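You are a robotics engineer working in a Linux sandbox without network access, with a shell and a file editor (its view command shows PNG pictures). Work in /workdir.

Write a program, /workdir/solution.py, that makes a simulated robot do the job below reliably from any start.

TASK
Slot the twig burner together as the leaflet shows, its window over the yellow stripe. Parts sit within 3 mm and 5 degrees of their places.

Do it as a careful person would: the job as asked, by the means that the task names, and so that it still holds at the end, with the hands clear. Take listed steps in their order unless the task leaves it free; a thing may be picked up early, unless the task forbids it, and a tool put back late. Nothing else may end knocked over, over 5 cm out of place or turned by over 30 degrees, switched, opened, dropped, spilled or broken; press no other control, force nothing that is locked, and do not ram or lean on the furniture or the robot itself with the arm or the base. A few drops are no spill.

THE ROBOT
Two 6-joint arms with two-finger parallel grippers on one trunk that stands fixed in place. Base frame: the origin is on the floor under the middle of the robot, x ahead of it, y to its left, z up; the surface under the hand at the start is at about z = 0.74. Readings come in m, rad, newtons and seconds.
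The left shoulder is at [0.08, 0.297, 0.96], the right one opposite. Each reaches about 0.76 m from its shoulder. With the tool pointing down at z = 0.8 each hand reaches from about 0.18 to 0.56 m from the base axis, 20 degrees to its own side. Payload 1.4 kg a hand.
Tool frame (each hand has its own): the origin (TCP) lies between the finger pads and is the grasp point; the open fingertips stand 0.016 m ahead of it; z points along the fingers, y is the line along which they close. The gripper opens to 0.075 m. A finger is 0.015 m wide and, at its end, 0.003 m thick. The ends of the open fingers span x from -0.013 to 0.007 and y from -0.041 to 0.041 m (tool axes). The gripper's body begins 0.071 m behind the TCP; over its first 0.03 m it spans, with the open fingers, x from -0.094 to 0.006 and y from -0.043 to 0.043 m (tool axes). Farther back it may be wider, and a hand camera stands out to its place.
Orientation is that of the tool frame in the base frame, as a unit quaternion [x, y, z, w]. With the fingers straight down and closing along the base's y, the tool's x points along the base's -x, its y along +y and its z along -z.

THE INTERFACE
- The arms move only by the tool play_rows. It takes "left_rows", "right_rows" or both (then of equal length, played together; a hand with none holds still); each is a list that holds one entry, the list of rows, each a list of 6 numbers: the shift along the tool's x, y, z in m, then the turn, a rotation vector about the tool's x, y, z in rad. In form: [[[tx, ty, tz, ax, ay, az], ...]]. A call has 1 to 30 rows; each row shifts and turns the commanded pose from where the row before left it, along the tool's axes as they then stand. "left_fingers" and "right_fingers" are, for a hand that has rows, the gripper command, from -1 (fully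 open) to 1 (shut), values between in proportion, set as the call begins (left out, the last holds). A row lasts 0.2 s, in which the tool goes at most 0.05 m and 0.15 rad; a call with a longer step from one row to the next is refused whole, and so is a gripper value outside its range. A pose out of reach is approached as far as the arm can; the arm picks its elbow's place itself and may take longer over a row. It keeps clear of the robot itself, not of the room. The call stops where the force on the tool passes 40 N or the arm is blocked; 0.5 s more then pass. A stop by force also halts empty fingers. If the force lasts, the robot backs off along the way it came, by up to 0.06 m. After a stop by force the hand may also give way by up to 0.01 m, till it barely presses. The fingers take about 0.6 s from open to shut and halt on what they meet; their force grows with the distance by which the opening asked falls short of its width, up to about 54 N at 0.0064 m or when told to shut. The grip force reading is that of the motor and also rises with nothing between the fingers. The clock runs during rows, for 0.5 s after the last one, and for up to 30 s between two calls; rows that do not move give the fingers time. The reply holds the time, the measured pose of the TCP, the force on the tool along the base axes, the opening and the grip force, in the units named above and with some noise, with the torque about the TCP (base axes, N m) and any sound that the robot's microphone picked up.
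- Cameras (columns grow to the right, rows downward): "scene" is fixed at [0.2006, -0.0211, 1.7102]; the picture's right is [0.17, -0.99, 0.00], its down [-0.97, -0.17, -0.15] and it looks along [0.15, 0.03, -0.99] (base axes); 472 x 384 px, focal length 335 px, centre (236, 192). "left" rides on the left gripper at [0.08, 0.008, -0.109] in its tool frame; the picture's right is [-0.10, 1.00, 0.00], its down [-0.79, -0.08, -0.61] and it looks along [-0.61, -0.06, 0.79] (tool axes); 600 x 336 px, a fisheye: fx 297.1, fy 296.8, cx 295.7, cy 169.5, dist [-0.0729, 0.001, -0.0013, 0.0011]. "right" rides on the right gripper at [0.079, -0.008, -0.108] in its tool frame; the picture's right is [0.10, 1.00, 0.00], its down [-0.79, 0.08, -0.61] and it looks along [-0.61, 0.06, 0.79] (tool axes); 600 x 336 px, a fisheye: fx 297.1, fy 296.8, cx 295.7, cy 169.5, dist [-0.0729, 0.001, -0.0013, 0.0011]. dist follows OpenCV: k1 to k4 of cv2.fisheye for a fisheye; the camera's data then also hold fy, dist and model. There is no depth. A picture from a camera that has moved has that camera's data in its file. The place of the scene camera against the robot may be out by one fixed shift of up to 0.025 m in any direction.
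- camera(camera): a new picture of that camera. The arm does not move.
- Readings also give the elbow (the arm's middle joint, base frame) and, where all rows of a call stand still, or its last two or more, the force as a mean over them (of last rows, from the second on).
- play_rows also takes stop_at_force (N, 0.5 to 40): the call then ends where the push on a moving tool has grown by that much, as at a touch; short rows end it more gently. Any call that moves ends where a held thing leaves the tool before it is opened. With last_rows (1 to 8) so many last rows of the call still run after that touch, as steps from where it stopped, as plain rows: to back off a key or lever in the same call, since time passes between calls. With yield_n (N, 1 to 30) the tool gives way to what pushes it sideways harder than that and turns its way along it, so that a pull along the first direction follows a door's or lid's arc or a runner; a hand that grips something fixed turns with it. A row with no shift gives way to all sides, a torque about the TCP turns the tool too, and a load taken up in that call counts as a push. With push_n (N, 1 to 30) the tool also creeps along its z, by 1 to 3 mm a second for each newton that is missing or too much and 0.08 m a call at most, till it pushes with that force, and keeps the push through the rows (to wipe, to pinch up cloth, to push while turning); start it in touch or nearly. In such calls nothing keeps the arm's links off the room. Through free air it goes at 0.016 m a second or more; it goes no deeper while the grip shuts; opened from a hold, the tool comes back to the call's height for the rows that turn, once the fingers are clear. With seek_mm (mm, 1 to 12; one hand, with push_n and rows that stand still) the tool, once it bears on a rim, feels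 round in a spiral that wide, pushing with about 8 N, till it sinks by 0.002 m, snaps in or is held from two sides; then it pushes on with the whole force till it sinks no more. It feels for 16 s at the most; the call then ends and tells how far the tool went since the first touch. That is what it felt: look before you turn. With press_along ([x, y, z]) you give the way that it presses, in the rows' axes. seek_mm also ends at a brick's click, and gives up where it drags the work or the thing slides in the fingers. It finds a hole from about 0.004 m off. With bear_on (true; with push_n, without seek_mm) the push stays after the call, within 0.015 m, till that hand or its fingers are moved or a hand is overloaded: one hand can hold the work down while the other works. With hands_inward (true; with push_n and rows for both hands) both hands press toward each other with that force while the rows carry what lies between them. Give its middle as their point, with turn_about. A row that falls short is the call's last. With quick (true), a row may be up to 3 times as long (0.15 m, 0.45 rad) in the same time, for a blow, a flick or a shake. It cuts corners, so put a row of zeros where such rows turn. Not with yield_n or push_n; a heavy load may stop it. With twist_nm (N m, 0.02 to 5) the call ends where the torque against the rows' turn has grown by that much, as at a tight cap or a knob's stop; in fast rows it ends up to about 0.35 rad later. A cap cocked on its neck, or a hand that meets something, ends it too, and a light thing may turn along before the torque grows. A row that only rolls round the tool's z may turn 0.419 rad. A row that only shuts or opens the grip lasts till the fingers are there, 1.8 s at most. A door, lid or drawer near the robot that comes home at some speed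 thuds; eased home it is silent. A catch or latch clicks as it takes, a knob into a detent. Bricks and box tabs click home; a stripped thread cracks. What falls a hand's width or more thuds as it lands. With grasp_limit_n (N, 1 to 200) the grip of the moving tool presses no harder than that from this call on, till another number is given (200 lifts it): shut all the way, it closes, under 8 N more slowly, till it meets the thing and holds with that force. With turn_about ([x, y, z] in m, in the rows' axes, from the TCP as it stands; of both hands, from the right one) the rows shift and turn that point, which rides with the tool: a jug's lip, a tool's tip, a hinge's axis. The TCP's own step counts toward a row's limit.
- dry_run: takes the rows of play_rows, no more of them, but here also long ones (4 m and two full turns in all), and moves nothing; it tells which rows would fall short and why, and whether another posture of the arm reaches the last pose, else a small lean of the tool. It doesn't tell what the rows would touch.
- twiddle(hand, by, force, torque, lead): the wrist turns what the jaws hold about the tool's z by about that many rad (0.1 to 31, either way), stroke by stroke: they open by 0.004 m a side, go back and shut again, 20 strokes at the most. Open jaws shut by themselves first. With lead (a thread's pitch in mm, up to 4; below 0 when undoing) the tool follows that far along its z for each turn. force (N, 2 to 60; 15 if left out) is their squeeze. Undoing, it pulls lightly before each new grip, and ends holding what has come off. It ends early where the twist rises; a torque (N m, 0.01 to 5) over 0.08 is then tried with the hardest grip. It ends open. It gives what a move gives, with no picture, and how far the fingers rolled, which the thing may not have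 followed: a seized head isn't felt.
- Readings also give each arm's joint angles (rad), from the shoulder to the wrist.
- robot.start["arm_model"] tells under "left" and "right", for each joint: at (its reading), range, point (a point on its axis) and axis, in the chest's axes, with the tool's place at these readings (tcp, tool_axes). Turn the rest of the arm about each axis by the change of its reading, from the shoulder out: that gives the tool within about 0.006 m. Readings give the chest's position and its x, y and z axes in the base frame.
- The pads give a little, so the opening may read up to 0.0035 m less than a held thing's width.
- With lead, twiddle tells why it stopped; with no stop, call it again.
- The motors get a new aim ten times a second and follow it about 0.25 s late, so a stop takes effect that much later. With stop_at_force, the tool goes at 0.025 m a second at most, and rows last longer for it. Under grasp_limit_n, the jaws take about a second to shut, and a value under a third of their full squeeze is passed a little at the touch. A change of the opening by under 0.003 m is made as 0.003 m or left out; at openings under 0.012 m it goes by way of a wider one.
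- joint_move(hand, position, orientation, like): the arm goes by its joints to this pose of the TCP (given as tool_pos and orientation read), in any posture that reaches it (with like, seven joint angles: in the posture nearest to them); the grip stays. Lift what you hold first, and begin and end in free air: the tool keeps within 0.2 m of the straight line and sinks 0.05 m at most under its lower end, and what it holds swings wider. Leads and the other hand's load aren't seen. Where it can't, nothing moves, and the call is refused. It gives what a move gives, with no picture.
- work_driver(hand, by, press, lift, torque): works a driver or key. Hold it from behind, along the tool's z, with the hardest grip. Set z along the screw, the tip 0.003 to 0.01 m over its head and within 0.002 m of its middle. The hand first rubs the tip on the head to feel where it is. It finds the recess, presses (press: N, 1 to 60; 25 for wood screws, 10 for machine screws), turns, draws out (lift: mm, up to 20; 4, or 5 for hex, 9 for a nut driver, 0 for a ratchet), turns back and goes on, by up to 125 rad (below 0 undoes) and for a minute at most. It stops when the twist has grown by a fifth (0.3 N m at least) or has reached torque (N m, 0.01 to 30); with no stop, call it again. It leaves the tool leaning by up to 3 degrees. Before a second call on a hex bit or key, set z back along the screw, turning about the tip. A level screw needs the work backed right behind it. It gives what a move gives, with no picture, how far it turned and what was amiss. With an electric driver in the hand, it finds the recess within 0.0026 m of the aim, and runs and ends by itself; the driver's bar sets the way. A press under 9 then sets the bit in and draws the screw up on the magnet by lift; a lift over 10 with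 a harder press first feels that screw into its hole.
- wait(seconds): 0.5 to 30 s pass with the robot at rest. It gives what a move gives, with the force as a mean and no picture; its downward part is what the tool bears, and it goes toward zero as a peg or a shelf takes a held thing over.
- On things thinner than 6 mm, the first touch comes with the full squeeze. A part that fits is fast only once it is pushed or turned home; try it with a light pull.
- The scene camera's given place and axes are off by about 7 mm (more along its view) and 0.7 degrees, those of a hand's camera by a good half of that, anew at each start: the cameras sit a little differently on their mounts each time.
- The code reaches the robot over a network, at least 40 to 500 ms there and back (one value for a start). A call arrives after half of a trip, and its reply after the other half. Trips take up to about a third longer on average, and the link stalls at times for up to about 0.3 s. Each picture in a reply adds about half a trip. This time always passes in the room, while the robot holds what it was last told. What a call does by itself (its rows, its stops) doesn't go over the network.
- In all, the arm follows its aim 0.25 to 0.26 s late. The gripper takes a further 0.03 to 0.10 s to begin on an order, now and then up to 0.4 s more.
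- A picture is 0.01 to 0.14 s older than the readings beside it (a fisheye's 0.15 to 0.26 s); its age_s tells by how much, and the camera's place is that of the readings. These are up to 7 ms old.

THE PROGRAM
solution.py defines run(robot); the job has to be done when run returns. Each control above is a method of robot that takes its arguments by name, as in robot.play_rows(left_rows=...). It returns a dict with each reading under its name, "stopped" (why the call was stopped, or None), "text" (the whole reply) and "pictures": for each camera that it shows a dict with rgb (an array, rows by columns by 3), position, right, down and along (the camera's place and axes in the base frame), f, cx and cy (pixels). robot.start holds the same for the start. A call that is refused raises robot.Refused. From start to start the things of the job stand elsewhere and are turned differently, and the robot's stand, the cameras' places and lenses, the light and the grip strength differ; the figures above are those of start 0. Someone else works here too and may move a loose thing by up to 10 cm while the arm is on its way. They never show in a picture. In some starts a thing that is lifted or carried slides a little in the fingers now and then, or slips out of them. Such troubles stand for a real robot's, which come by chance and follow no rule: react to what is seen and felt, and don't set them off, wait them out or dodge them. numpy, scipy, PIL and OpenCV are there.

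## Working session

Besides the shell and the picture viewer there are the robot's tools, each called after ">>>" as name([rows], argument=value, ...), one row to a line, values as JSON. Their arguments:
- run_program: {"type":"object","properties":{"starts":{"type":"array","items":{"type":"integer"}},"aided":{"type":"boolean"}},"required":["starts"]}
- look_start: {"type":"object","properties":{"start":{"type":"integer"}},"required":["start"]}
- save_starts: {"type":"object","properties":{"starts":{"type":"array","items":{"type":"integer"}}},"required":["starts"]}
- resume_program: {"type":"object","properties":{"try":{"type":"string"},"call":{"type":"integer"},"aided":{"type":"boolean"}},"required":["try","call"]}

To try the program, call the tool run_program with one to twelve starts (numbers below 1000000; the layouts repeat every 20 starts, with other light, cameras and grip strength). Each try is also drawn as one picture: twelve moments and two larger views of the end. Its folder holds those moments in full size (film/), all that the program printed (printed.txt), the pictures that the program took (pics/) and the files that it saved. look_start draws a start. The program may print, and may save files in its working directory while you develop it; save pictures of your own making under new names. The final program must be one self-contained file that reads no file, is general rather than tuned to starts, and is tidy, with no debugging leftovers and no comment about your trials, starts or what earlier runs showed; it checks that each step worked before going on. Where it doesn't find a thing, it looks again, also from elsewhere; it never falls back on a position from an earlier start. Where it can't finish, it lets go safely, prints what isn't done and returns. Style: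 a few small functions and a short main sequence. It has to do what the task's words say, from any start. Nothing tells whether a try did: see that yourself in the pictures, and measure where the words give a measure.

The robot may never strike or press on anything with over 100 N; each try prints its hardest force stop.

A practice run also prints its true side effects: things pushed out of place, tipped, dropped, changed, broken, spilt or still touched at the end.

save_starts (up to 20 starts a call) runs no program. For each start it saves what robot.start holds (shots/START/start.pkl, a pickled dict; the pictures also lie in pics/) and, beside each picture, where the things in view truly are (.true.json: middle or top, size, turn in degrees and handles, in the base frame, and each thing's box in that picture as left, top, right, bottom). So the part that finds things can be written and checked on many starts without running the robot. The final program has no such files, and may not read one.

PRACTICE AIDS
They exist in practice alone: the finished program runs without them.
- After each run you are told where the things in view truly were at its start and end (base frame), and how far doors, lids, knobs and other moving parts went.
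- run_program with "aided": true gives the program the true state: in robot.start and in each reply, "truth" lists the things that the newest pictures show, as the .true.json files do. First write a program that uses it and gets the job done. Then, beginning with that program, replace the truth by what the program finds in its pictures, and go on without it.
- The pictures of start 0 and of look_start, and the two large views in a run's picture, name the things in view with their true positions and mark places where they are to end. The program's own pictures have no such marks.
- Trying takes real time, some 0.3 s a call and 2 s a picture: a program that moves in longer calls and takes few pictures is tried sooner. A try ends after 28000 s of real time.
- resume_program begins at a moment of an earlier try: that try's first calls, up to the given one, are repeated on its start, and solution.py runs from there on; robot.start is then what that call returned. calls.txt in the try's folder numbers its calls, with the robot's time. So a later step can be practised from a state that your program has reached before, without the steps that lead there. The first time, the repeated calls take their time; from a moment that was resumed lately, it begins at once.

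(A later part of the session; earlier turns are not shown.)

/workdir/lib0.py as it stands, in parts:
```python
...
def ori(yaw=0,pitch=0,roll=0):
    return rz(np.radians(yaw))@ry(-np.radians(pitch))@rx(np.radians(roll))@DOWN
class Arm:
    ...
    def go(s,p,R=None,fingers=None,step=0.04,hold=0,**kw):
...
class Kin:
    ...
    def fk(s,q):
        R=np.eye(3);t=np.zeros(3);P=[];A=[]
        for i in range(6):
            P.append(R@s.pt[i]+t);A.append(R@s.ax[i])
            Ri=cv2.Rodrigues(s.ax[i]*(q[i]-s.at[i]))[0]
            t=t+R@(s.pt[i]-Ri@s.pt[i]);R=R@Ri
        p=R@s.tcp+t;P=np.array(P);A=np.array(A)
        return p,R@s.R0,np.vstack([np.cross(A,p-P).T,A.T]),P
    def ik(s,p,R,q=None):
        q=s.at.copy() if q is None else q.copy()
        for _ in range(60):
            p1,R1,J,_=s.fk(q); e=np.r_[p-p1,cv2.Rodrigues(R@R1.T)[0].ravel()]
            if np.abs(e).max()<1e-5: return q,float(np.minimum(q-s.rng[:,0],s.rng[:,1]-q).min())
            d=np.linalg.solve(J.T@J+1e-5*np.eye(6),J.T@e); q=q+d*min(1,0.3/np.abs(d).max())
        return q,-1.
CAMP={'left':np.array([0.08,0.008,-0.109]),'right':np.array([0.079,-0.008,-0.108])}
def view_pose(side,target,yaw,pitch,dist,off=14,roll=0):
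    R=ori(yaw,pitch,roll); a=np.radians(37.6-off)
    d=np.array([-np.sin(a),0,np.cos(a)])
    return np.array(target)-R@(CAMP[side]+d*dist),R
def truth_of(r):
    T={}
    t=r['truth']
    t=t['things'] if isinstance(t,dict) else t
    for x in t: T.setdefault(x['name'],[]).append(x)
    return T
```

View /workdir/view/c0.png

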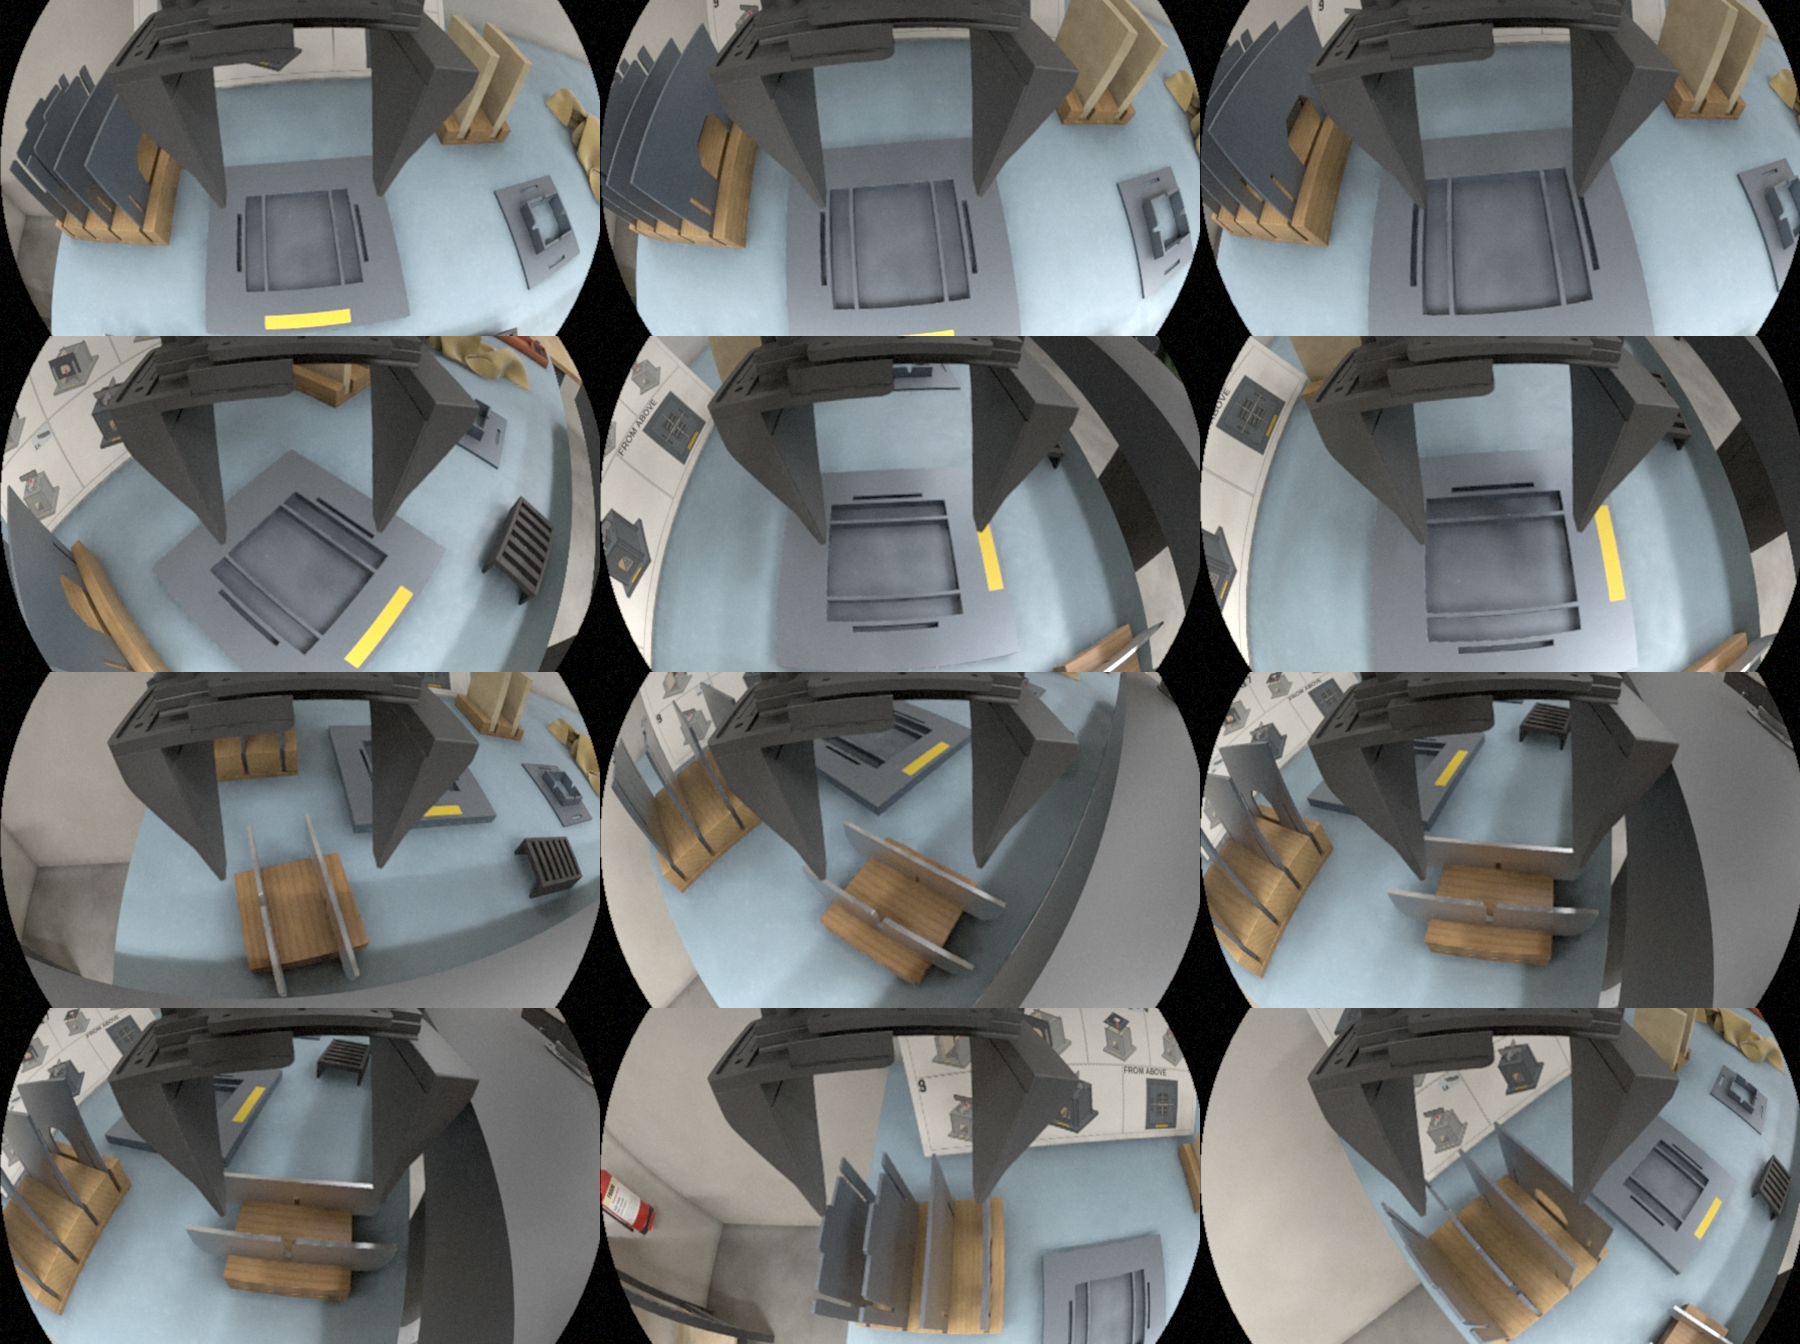

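View /workdir/view/c1.png

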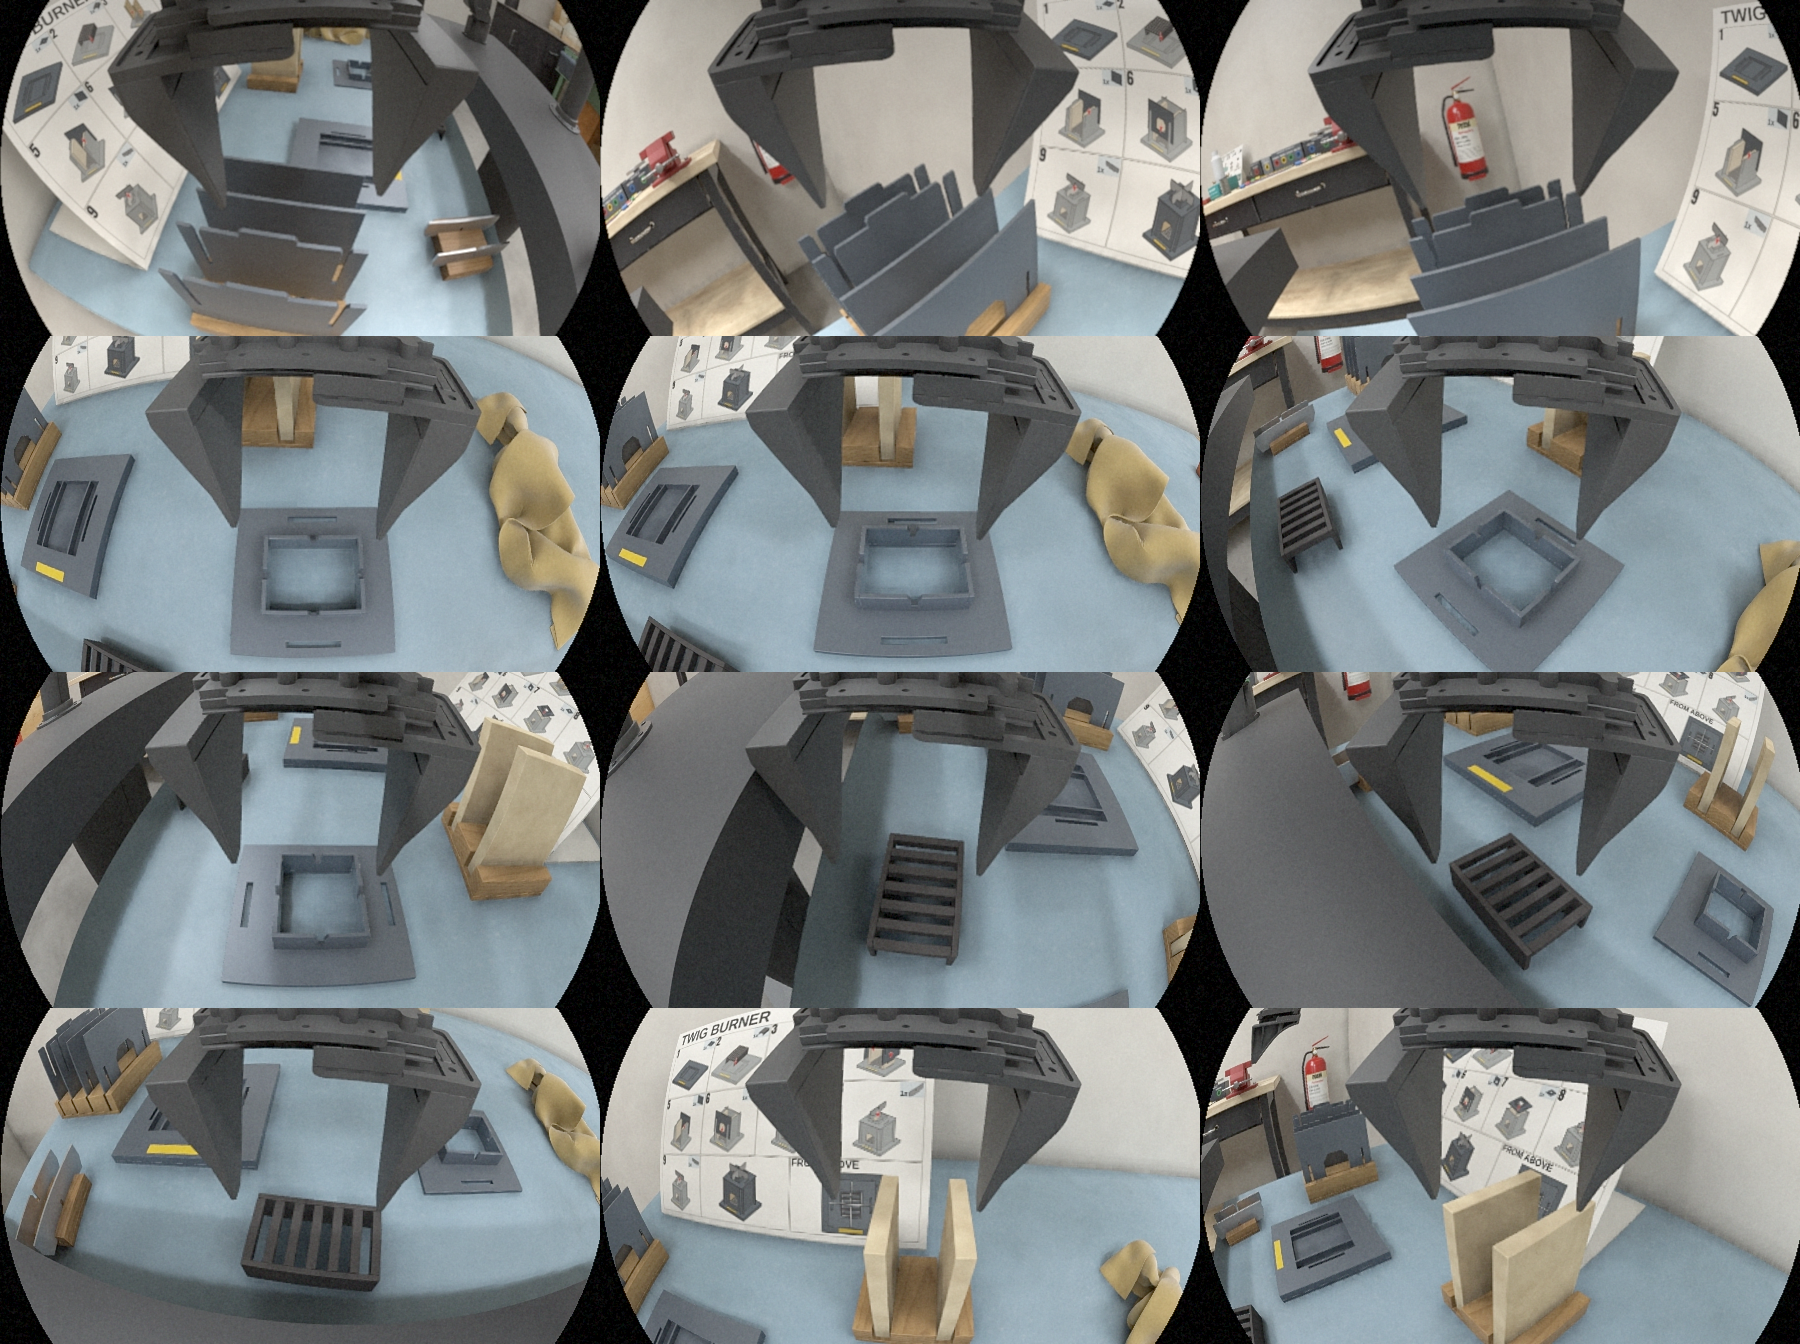

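```bash
cd /workdir; cat > zoom.py <<'EOF'
import cv2,numpy as np
def up(im,g=0.7): return (255*(im[::-1,::-1,::-1]/255.)**g).astype(np.uint8)
def crop(im,x,y,w,h,s=4):
    im=cv2.copyMakeBorder(im,300,300,300,300,cv2.BORDER_CONSTANT)
    return cv2.resize(im[300+y-h//2:300+y+h//2,300+x-w//2:300+x+w//2],None,fx=s,fy=s,interpolation=cv2.INTER_CUBIC)
def grid(P,n,name):
    P=list(P)
    while len(P)%n: P.append(np.zeros_like(P[0]))
    cv2.imwrite(name,np.vstack([np.hstack(P[i:i+n]) for i in range(0,len(P),n)]))
EOF
python3 -c "
from lib0 import *
from zoom import *
log=pickle.load(open('runs/004_start0/log.pkl','rb'))
ims=[up(list(r['pictures'].values())[0]['rgb']) for r in log]
grid([crop(ims[2],305,240,220,170),crop(ims[5],305,230,220,170),crop(ims[16],312,240,220,170),crop(ims[17],310,240,220,170),crop(ims[18],320,240,220,170),crop(ims[20],320,230,220,170)],2,'view/z0.png')
grid([crop(ims[7],305,230,220,170),crop(ims[8],295,230,220,170),crop(ims[12],270,240,220,170),crop(ims[13],310,240,220,170),crop(ims[24],300,180,440,340,2),crop(ims[25],300,180,440,340,2)],2,'view/z1.png')
"
```

```text
(no output)
```

View /workdir/view/z0.png

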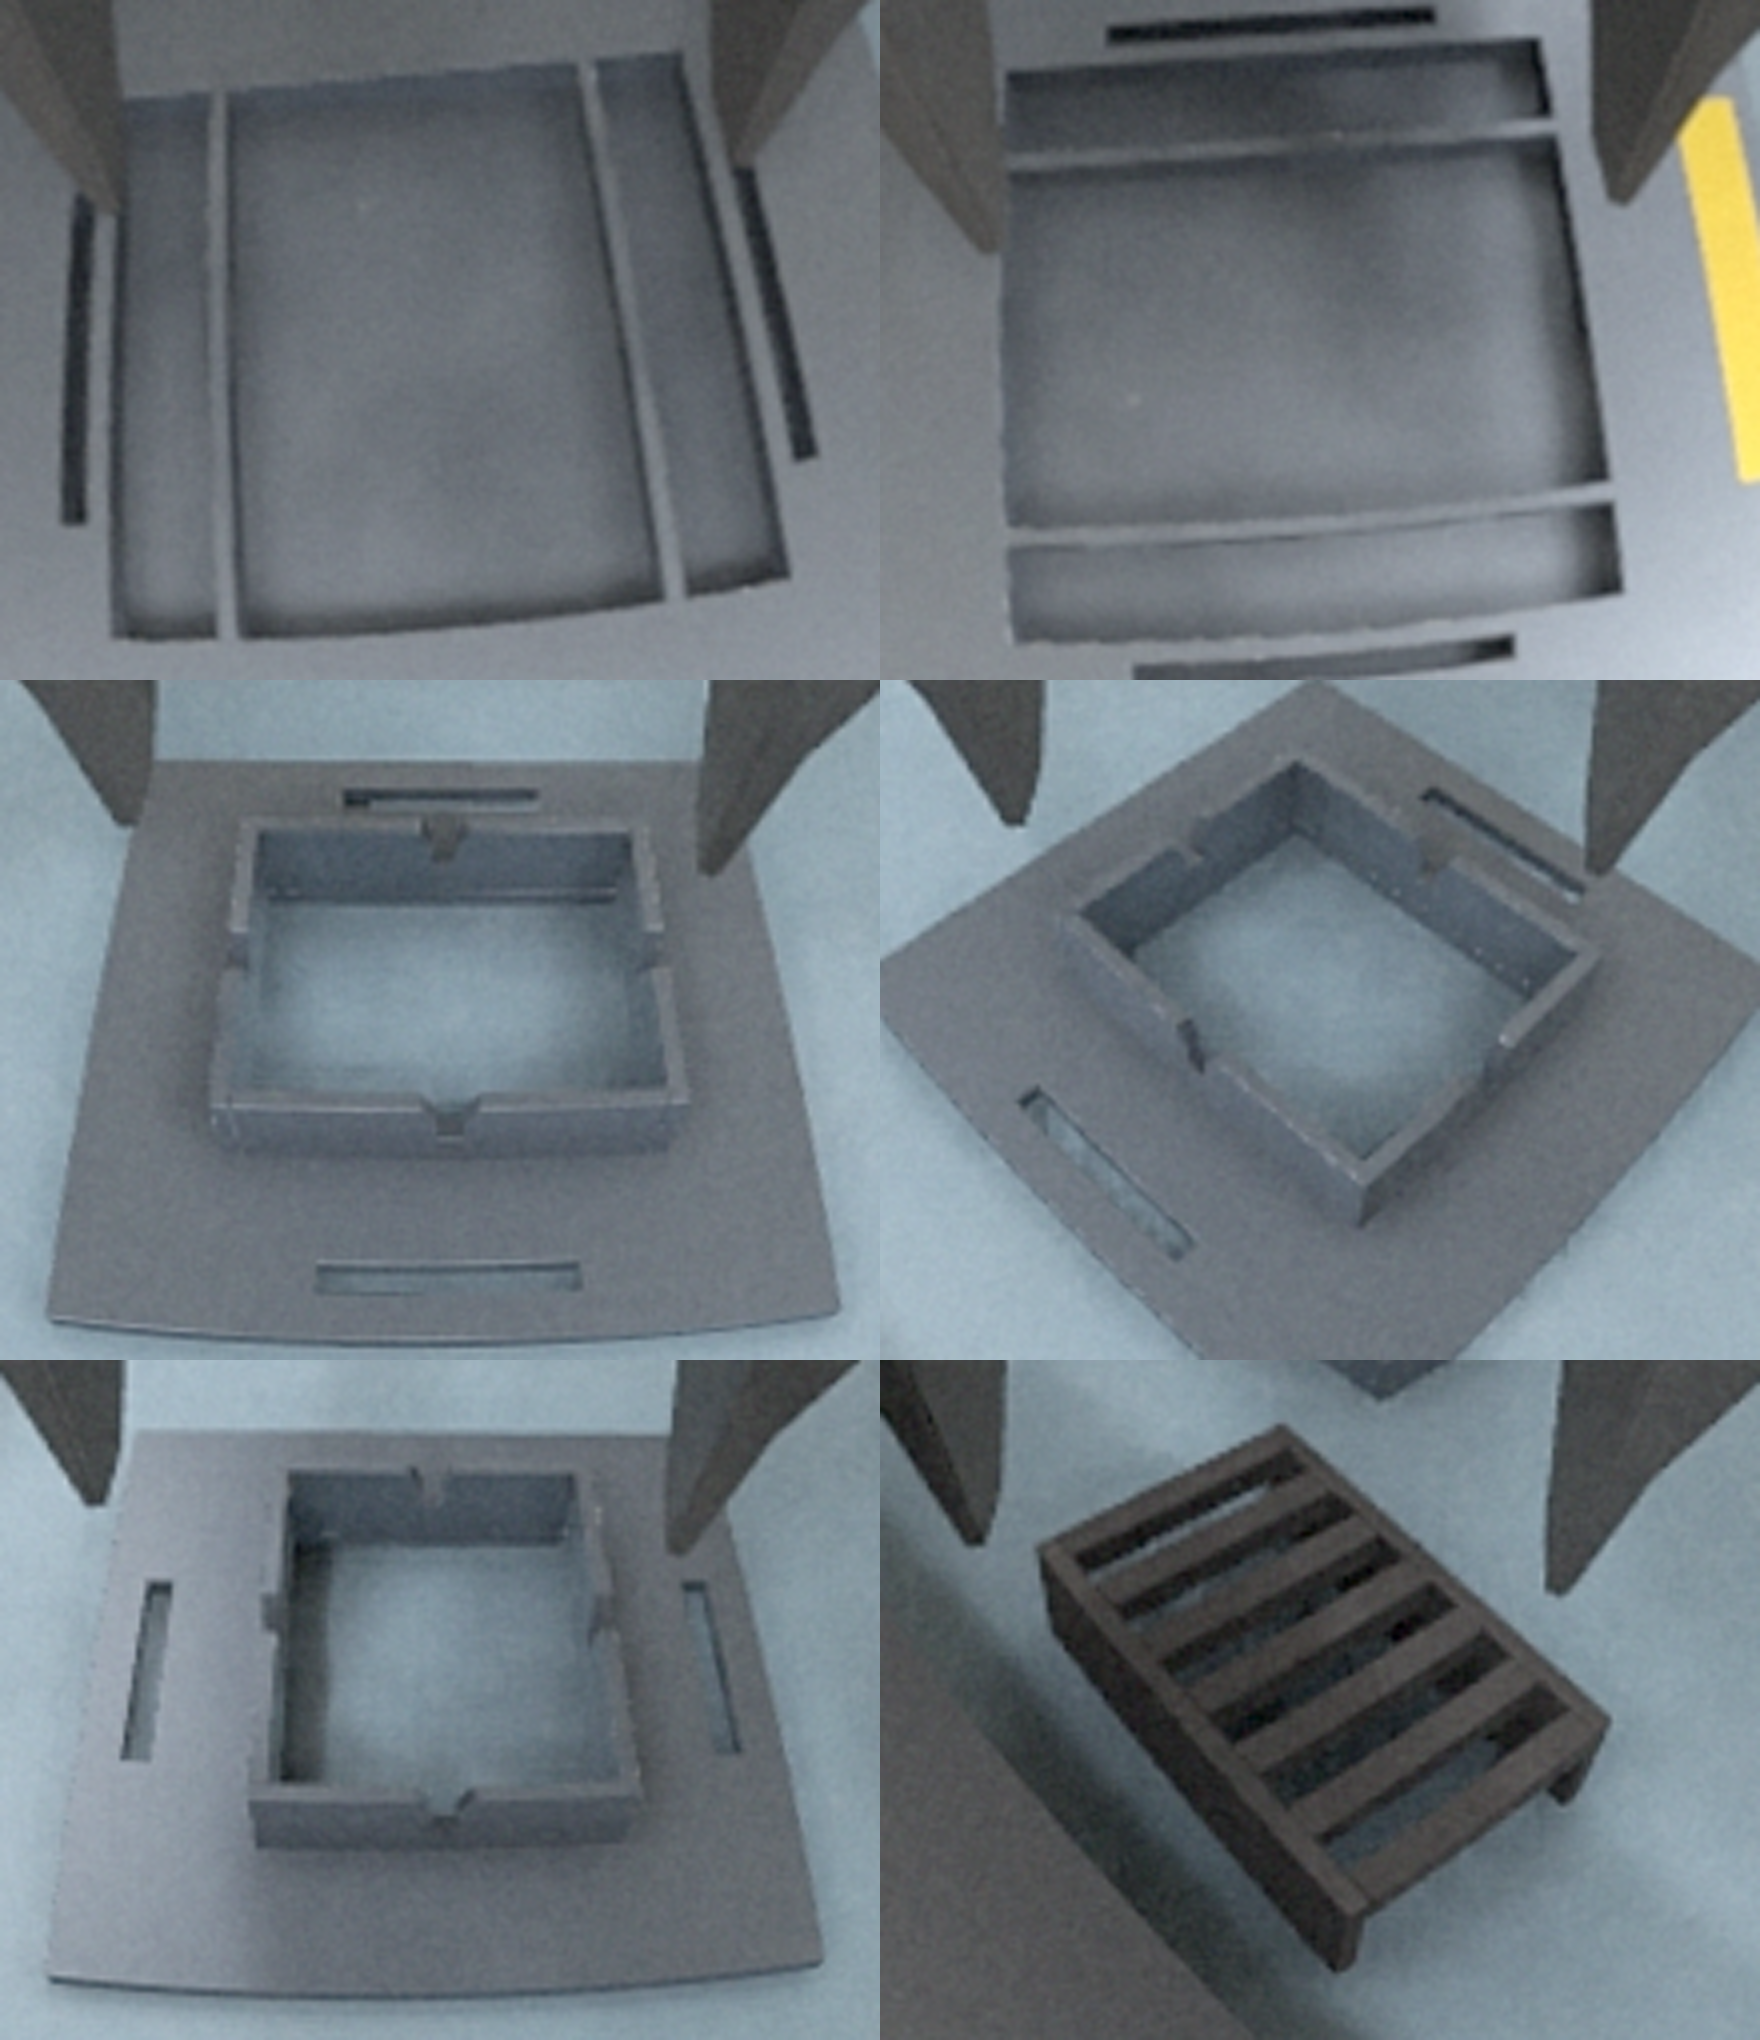

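View /workdir/view/z1.png

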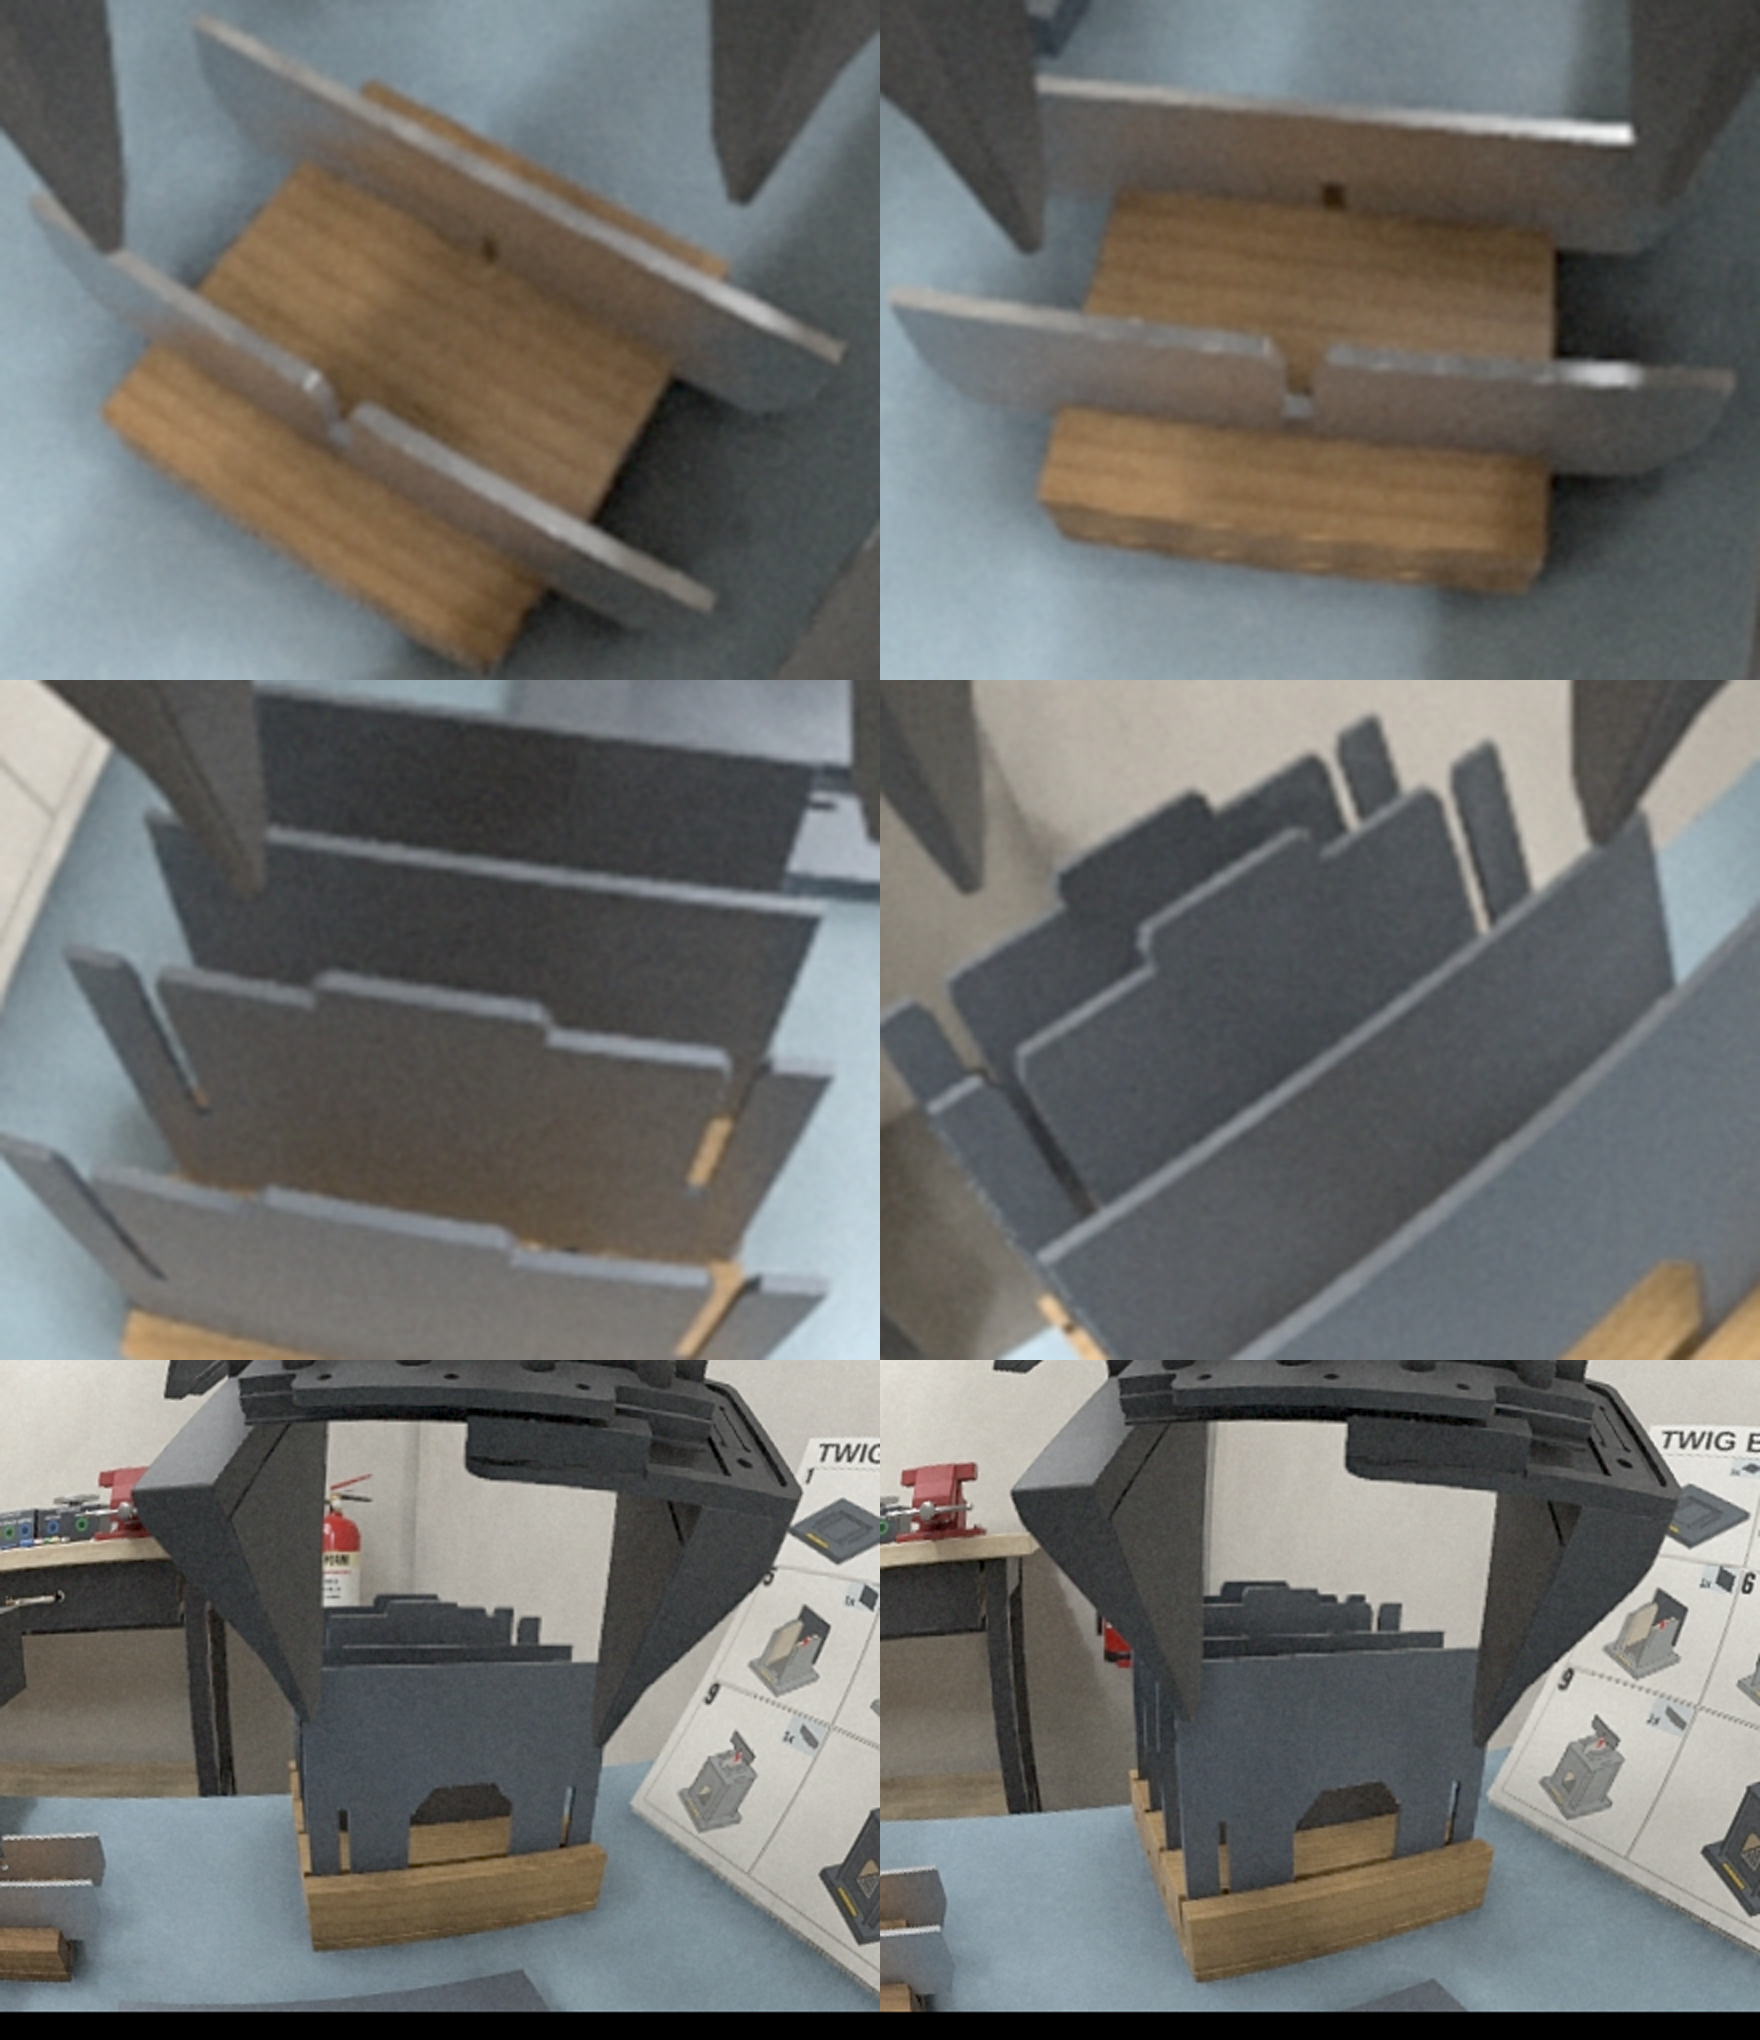

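```bash
cd /workdir; cat > geo0.py <<'EOF'
from lib0 import *
from zoom import *
from scipy.optimize import least_squares
def proj(pic,Pc):
    x,y,z=Pc[...,0],Pc[...,1],Pc[...,2]
    if 'dist' in pic:
        r=np.hypot(x,y)+1e-12; t=np.arctan2(r,z); k=pic['dist']; t2=t*t
        s=t*(1+t2*(k[0]+t2*(k[1]+t2*(k[2]+t2*k[3]))))/r
        return np.stack([pic['cx']+pic['f']*s*x,pic['cy']+pic['fy']*s*y],-1)
    return np.stack([pic['cx']+pic['f']*x/z,pic['cy']+pic['f']*y/z],-1)
def campose(pic):
    R=Rot.from_matrix(np.array([pic['right'],pic['down'],pic['along']]).T).as_matrix()
    return np.array(pic['position']),R
def pnp(pic,P,uv):
    p,R=campose(pic)
    def f(x):
        R1=Rot.from_rotvec(x[3:]).as_matrix()@R
        return (proj(pic,(P-p-x[:3])@R1)-uv).ravel()
    s=least_squares(f,np.zeros(6))
    return p+s.x[:3],Rot.from_rotvec(s.x[3:]).as_matrix()@R,s
def rectify(pic,p,R,o,a,b,n,res):
    g=(np.arange(n)-(n-1)/2)*res
    P=o+g[None,:,None]*a+g[:,None,None]*b
    uv=proj(pic,(P-p)@R).astype(np.float32)
    return cv2.remap(pic['rgb'],uv[...,0],uv[...,1],cv2.INTER_CUBIC)
def pic_of(r): return list(r['pictures'].values())[0]
EOF
python3 -c "
from geo0 import *
log=pickle.load(open('runs/004_start0/log.pkl','rb'))
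out=[]
for i in (0,1,3,4):
    pic=pic_of(log[i]);p,R=campose(pic)
    im=rectify(pic,p,R,np.array([0.375,0.075,0.752]),np.array([0,-1.,0]),np.array([-1.,0,0]),800,0.00025)
    im=(255*(im[:,:,::-1]/255.)**0.7).astype(np.uint8)
    cv2.rectangle(im,(100,100),(700,700),(0,0,255),1)
    out.append(im)
grid(out,2,'view/r.png')
"
```

```text
(no output)
```

View /workdir/view/r.png

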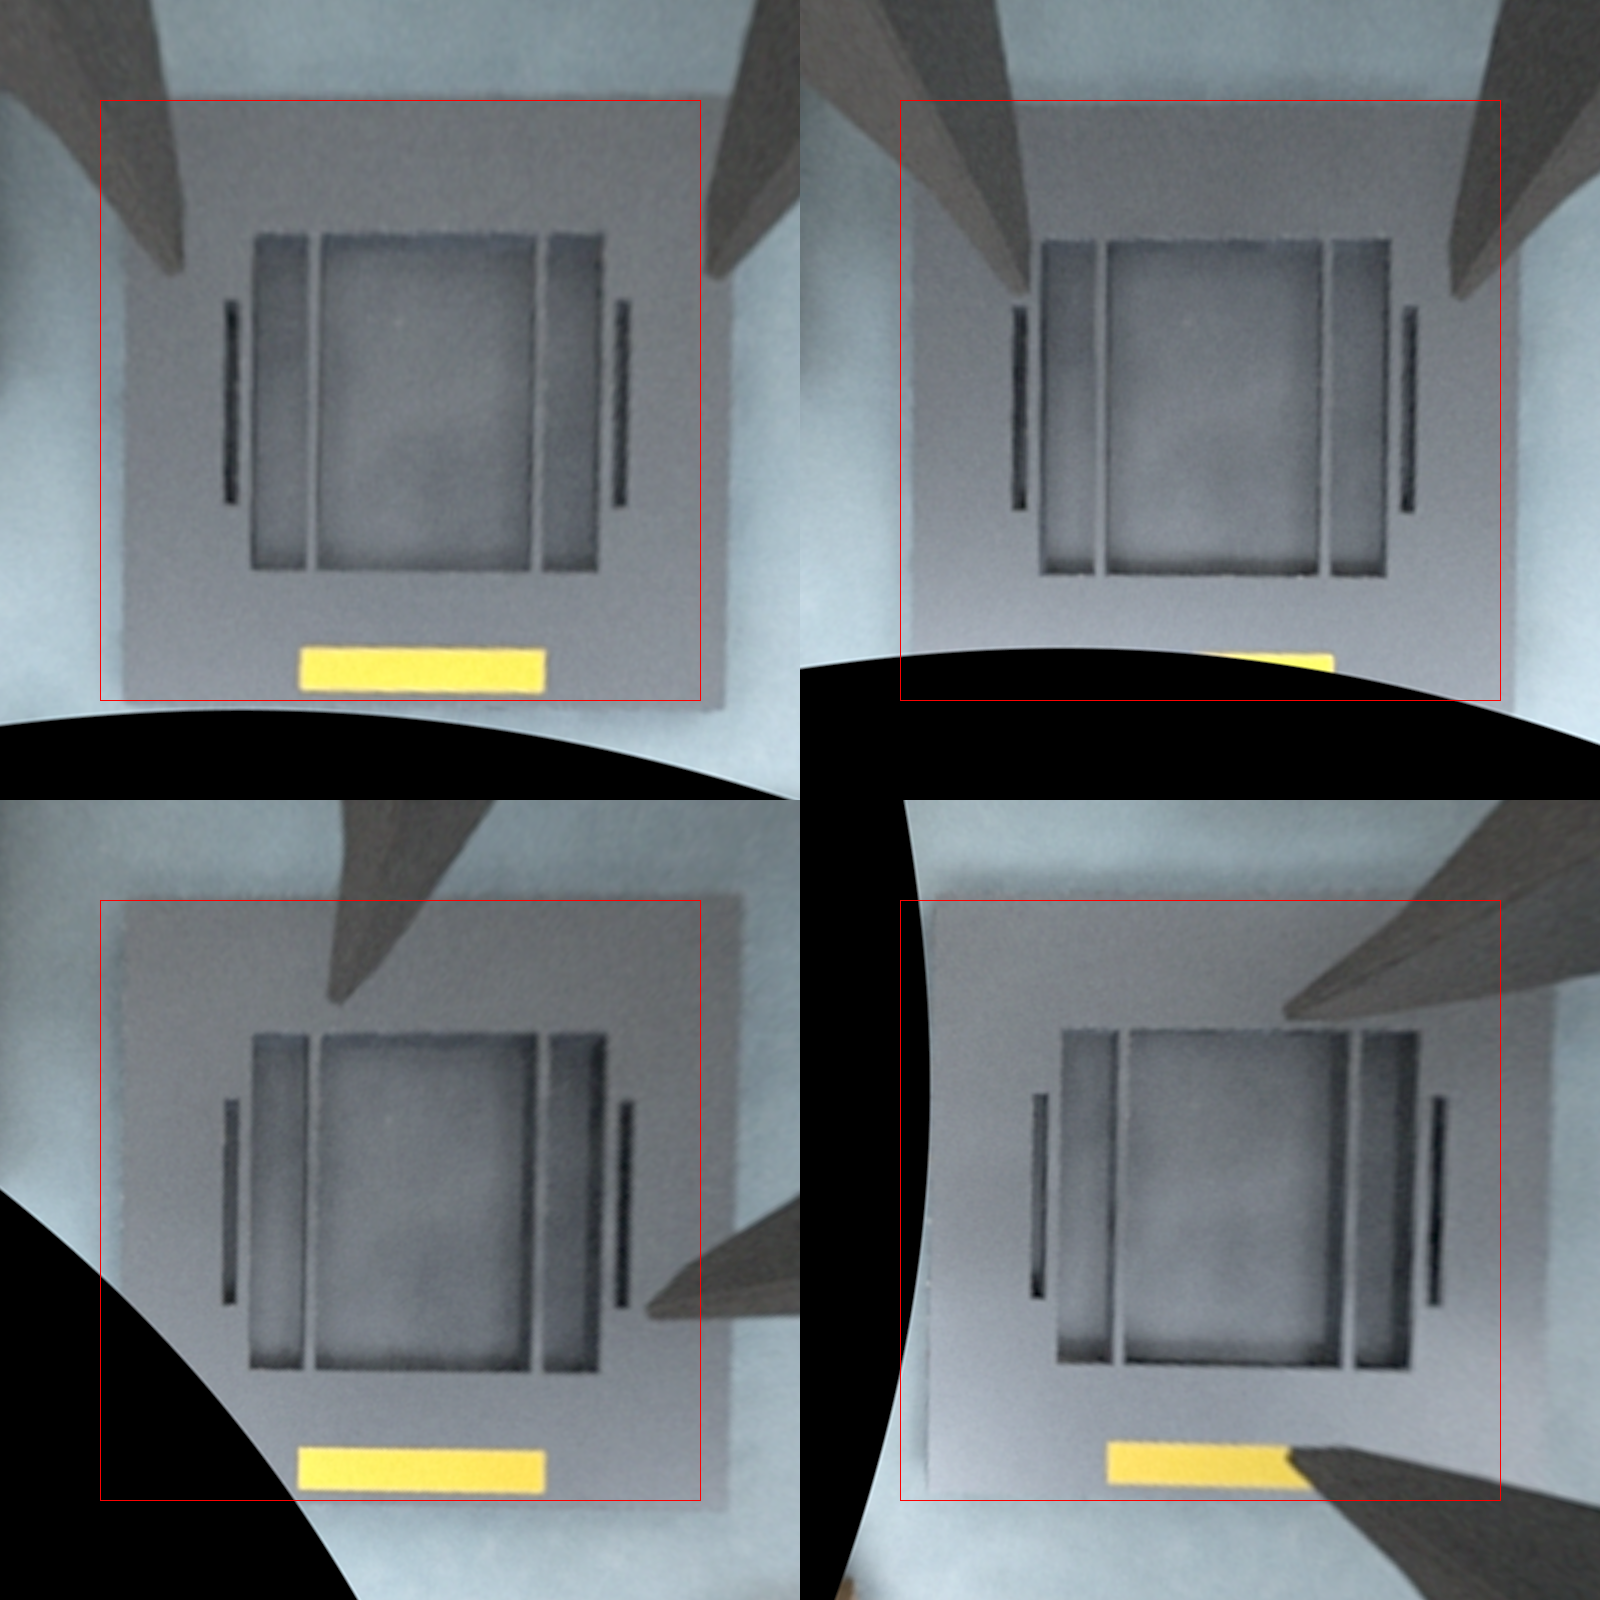

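```bash
cd /workdir; cat lib0.py > solution.py; cat >> solution.py <<'EOF'
def run(robot):
    L,R=Arm(robot,'left'),Arm(robot,'right')
    K={'left':Kin(robot.start,'left'),'right':Kin(robot.start,'right')}
    T=truth_of(robot.start)
    f=np.array(T['burner foot plate'][0]['centre'])
    R.go([0.3,-0.35,0.96],ori(0))
    L.go([0.33,0.12,0.96],ori(0,20))
    L.go([0.38,0.08,0.88],ori(0,20),hold=3)
    k=K['left']; q0=k.ik(L.cp,L.cR)[0]
    steps=[]
    seq=np.r_[np.arange(1,11),np.arange(9,-11,-1),np.arange(-9,1)]
    for s in seq:
        q=q0+s*0.002*np.array([1,1,1,2,2,2]); p,Rr=k.fk(q)[:2]
        r=L.go(p,Rr); steps.append((q,r))
    for i in range(4):
        r=robot.wait(seconds=1); steps.append((q,r))
    log=[]
    rng=np.random.default_rng(0)
    for A,yaws in ((L,(-100,20)),(R,(-20,100))):
        n=0
        A.go([0.33,0.1 if A is L else -0.05,0.96],ori(0,20))
        ys=np.sort(rng.uniform(*yaws,16))
        if A is L: ys=ys[::-1]
        for yaw in ys:
          for _ in range(100):
            p,Rr=view_pose(A.side,f+np.r_[rng.uniform(-.03,.03,2),0],yaw,rng.uniform(0,45),rng.uniform(0.2,0.33),rng.uniform(8,18),rng.uniform(-15,15))
            cam=p+Rr@CAMP[A.side]
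            if K[A.side].ik(p,Rr)[1]>0.15 and p[2]>0.83 and cam[2]>0.92 and cam[0]>0.22: break
          else: continue
          A.go(p,Rr,hold=3)
          r=robot.camera(camera=A.side); r['pose']=A.r; r['cmd']=(p,Rr); log.append(r)
        A.go([0.33,0.1 if A is L else -0.05,0.96],ori(0,20))
        A.go([0.3,0.4 if A is L else -0.35,0.96],ori(0))
    pickle.dump((robot.start,steps,log),open('log.pkl','wb'))
EOF
```

```text
(no output)
```

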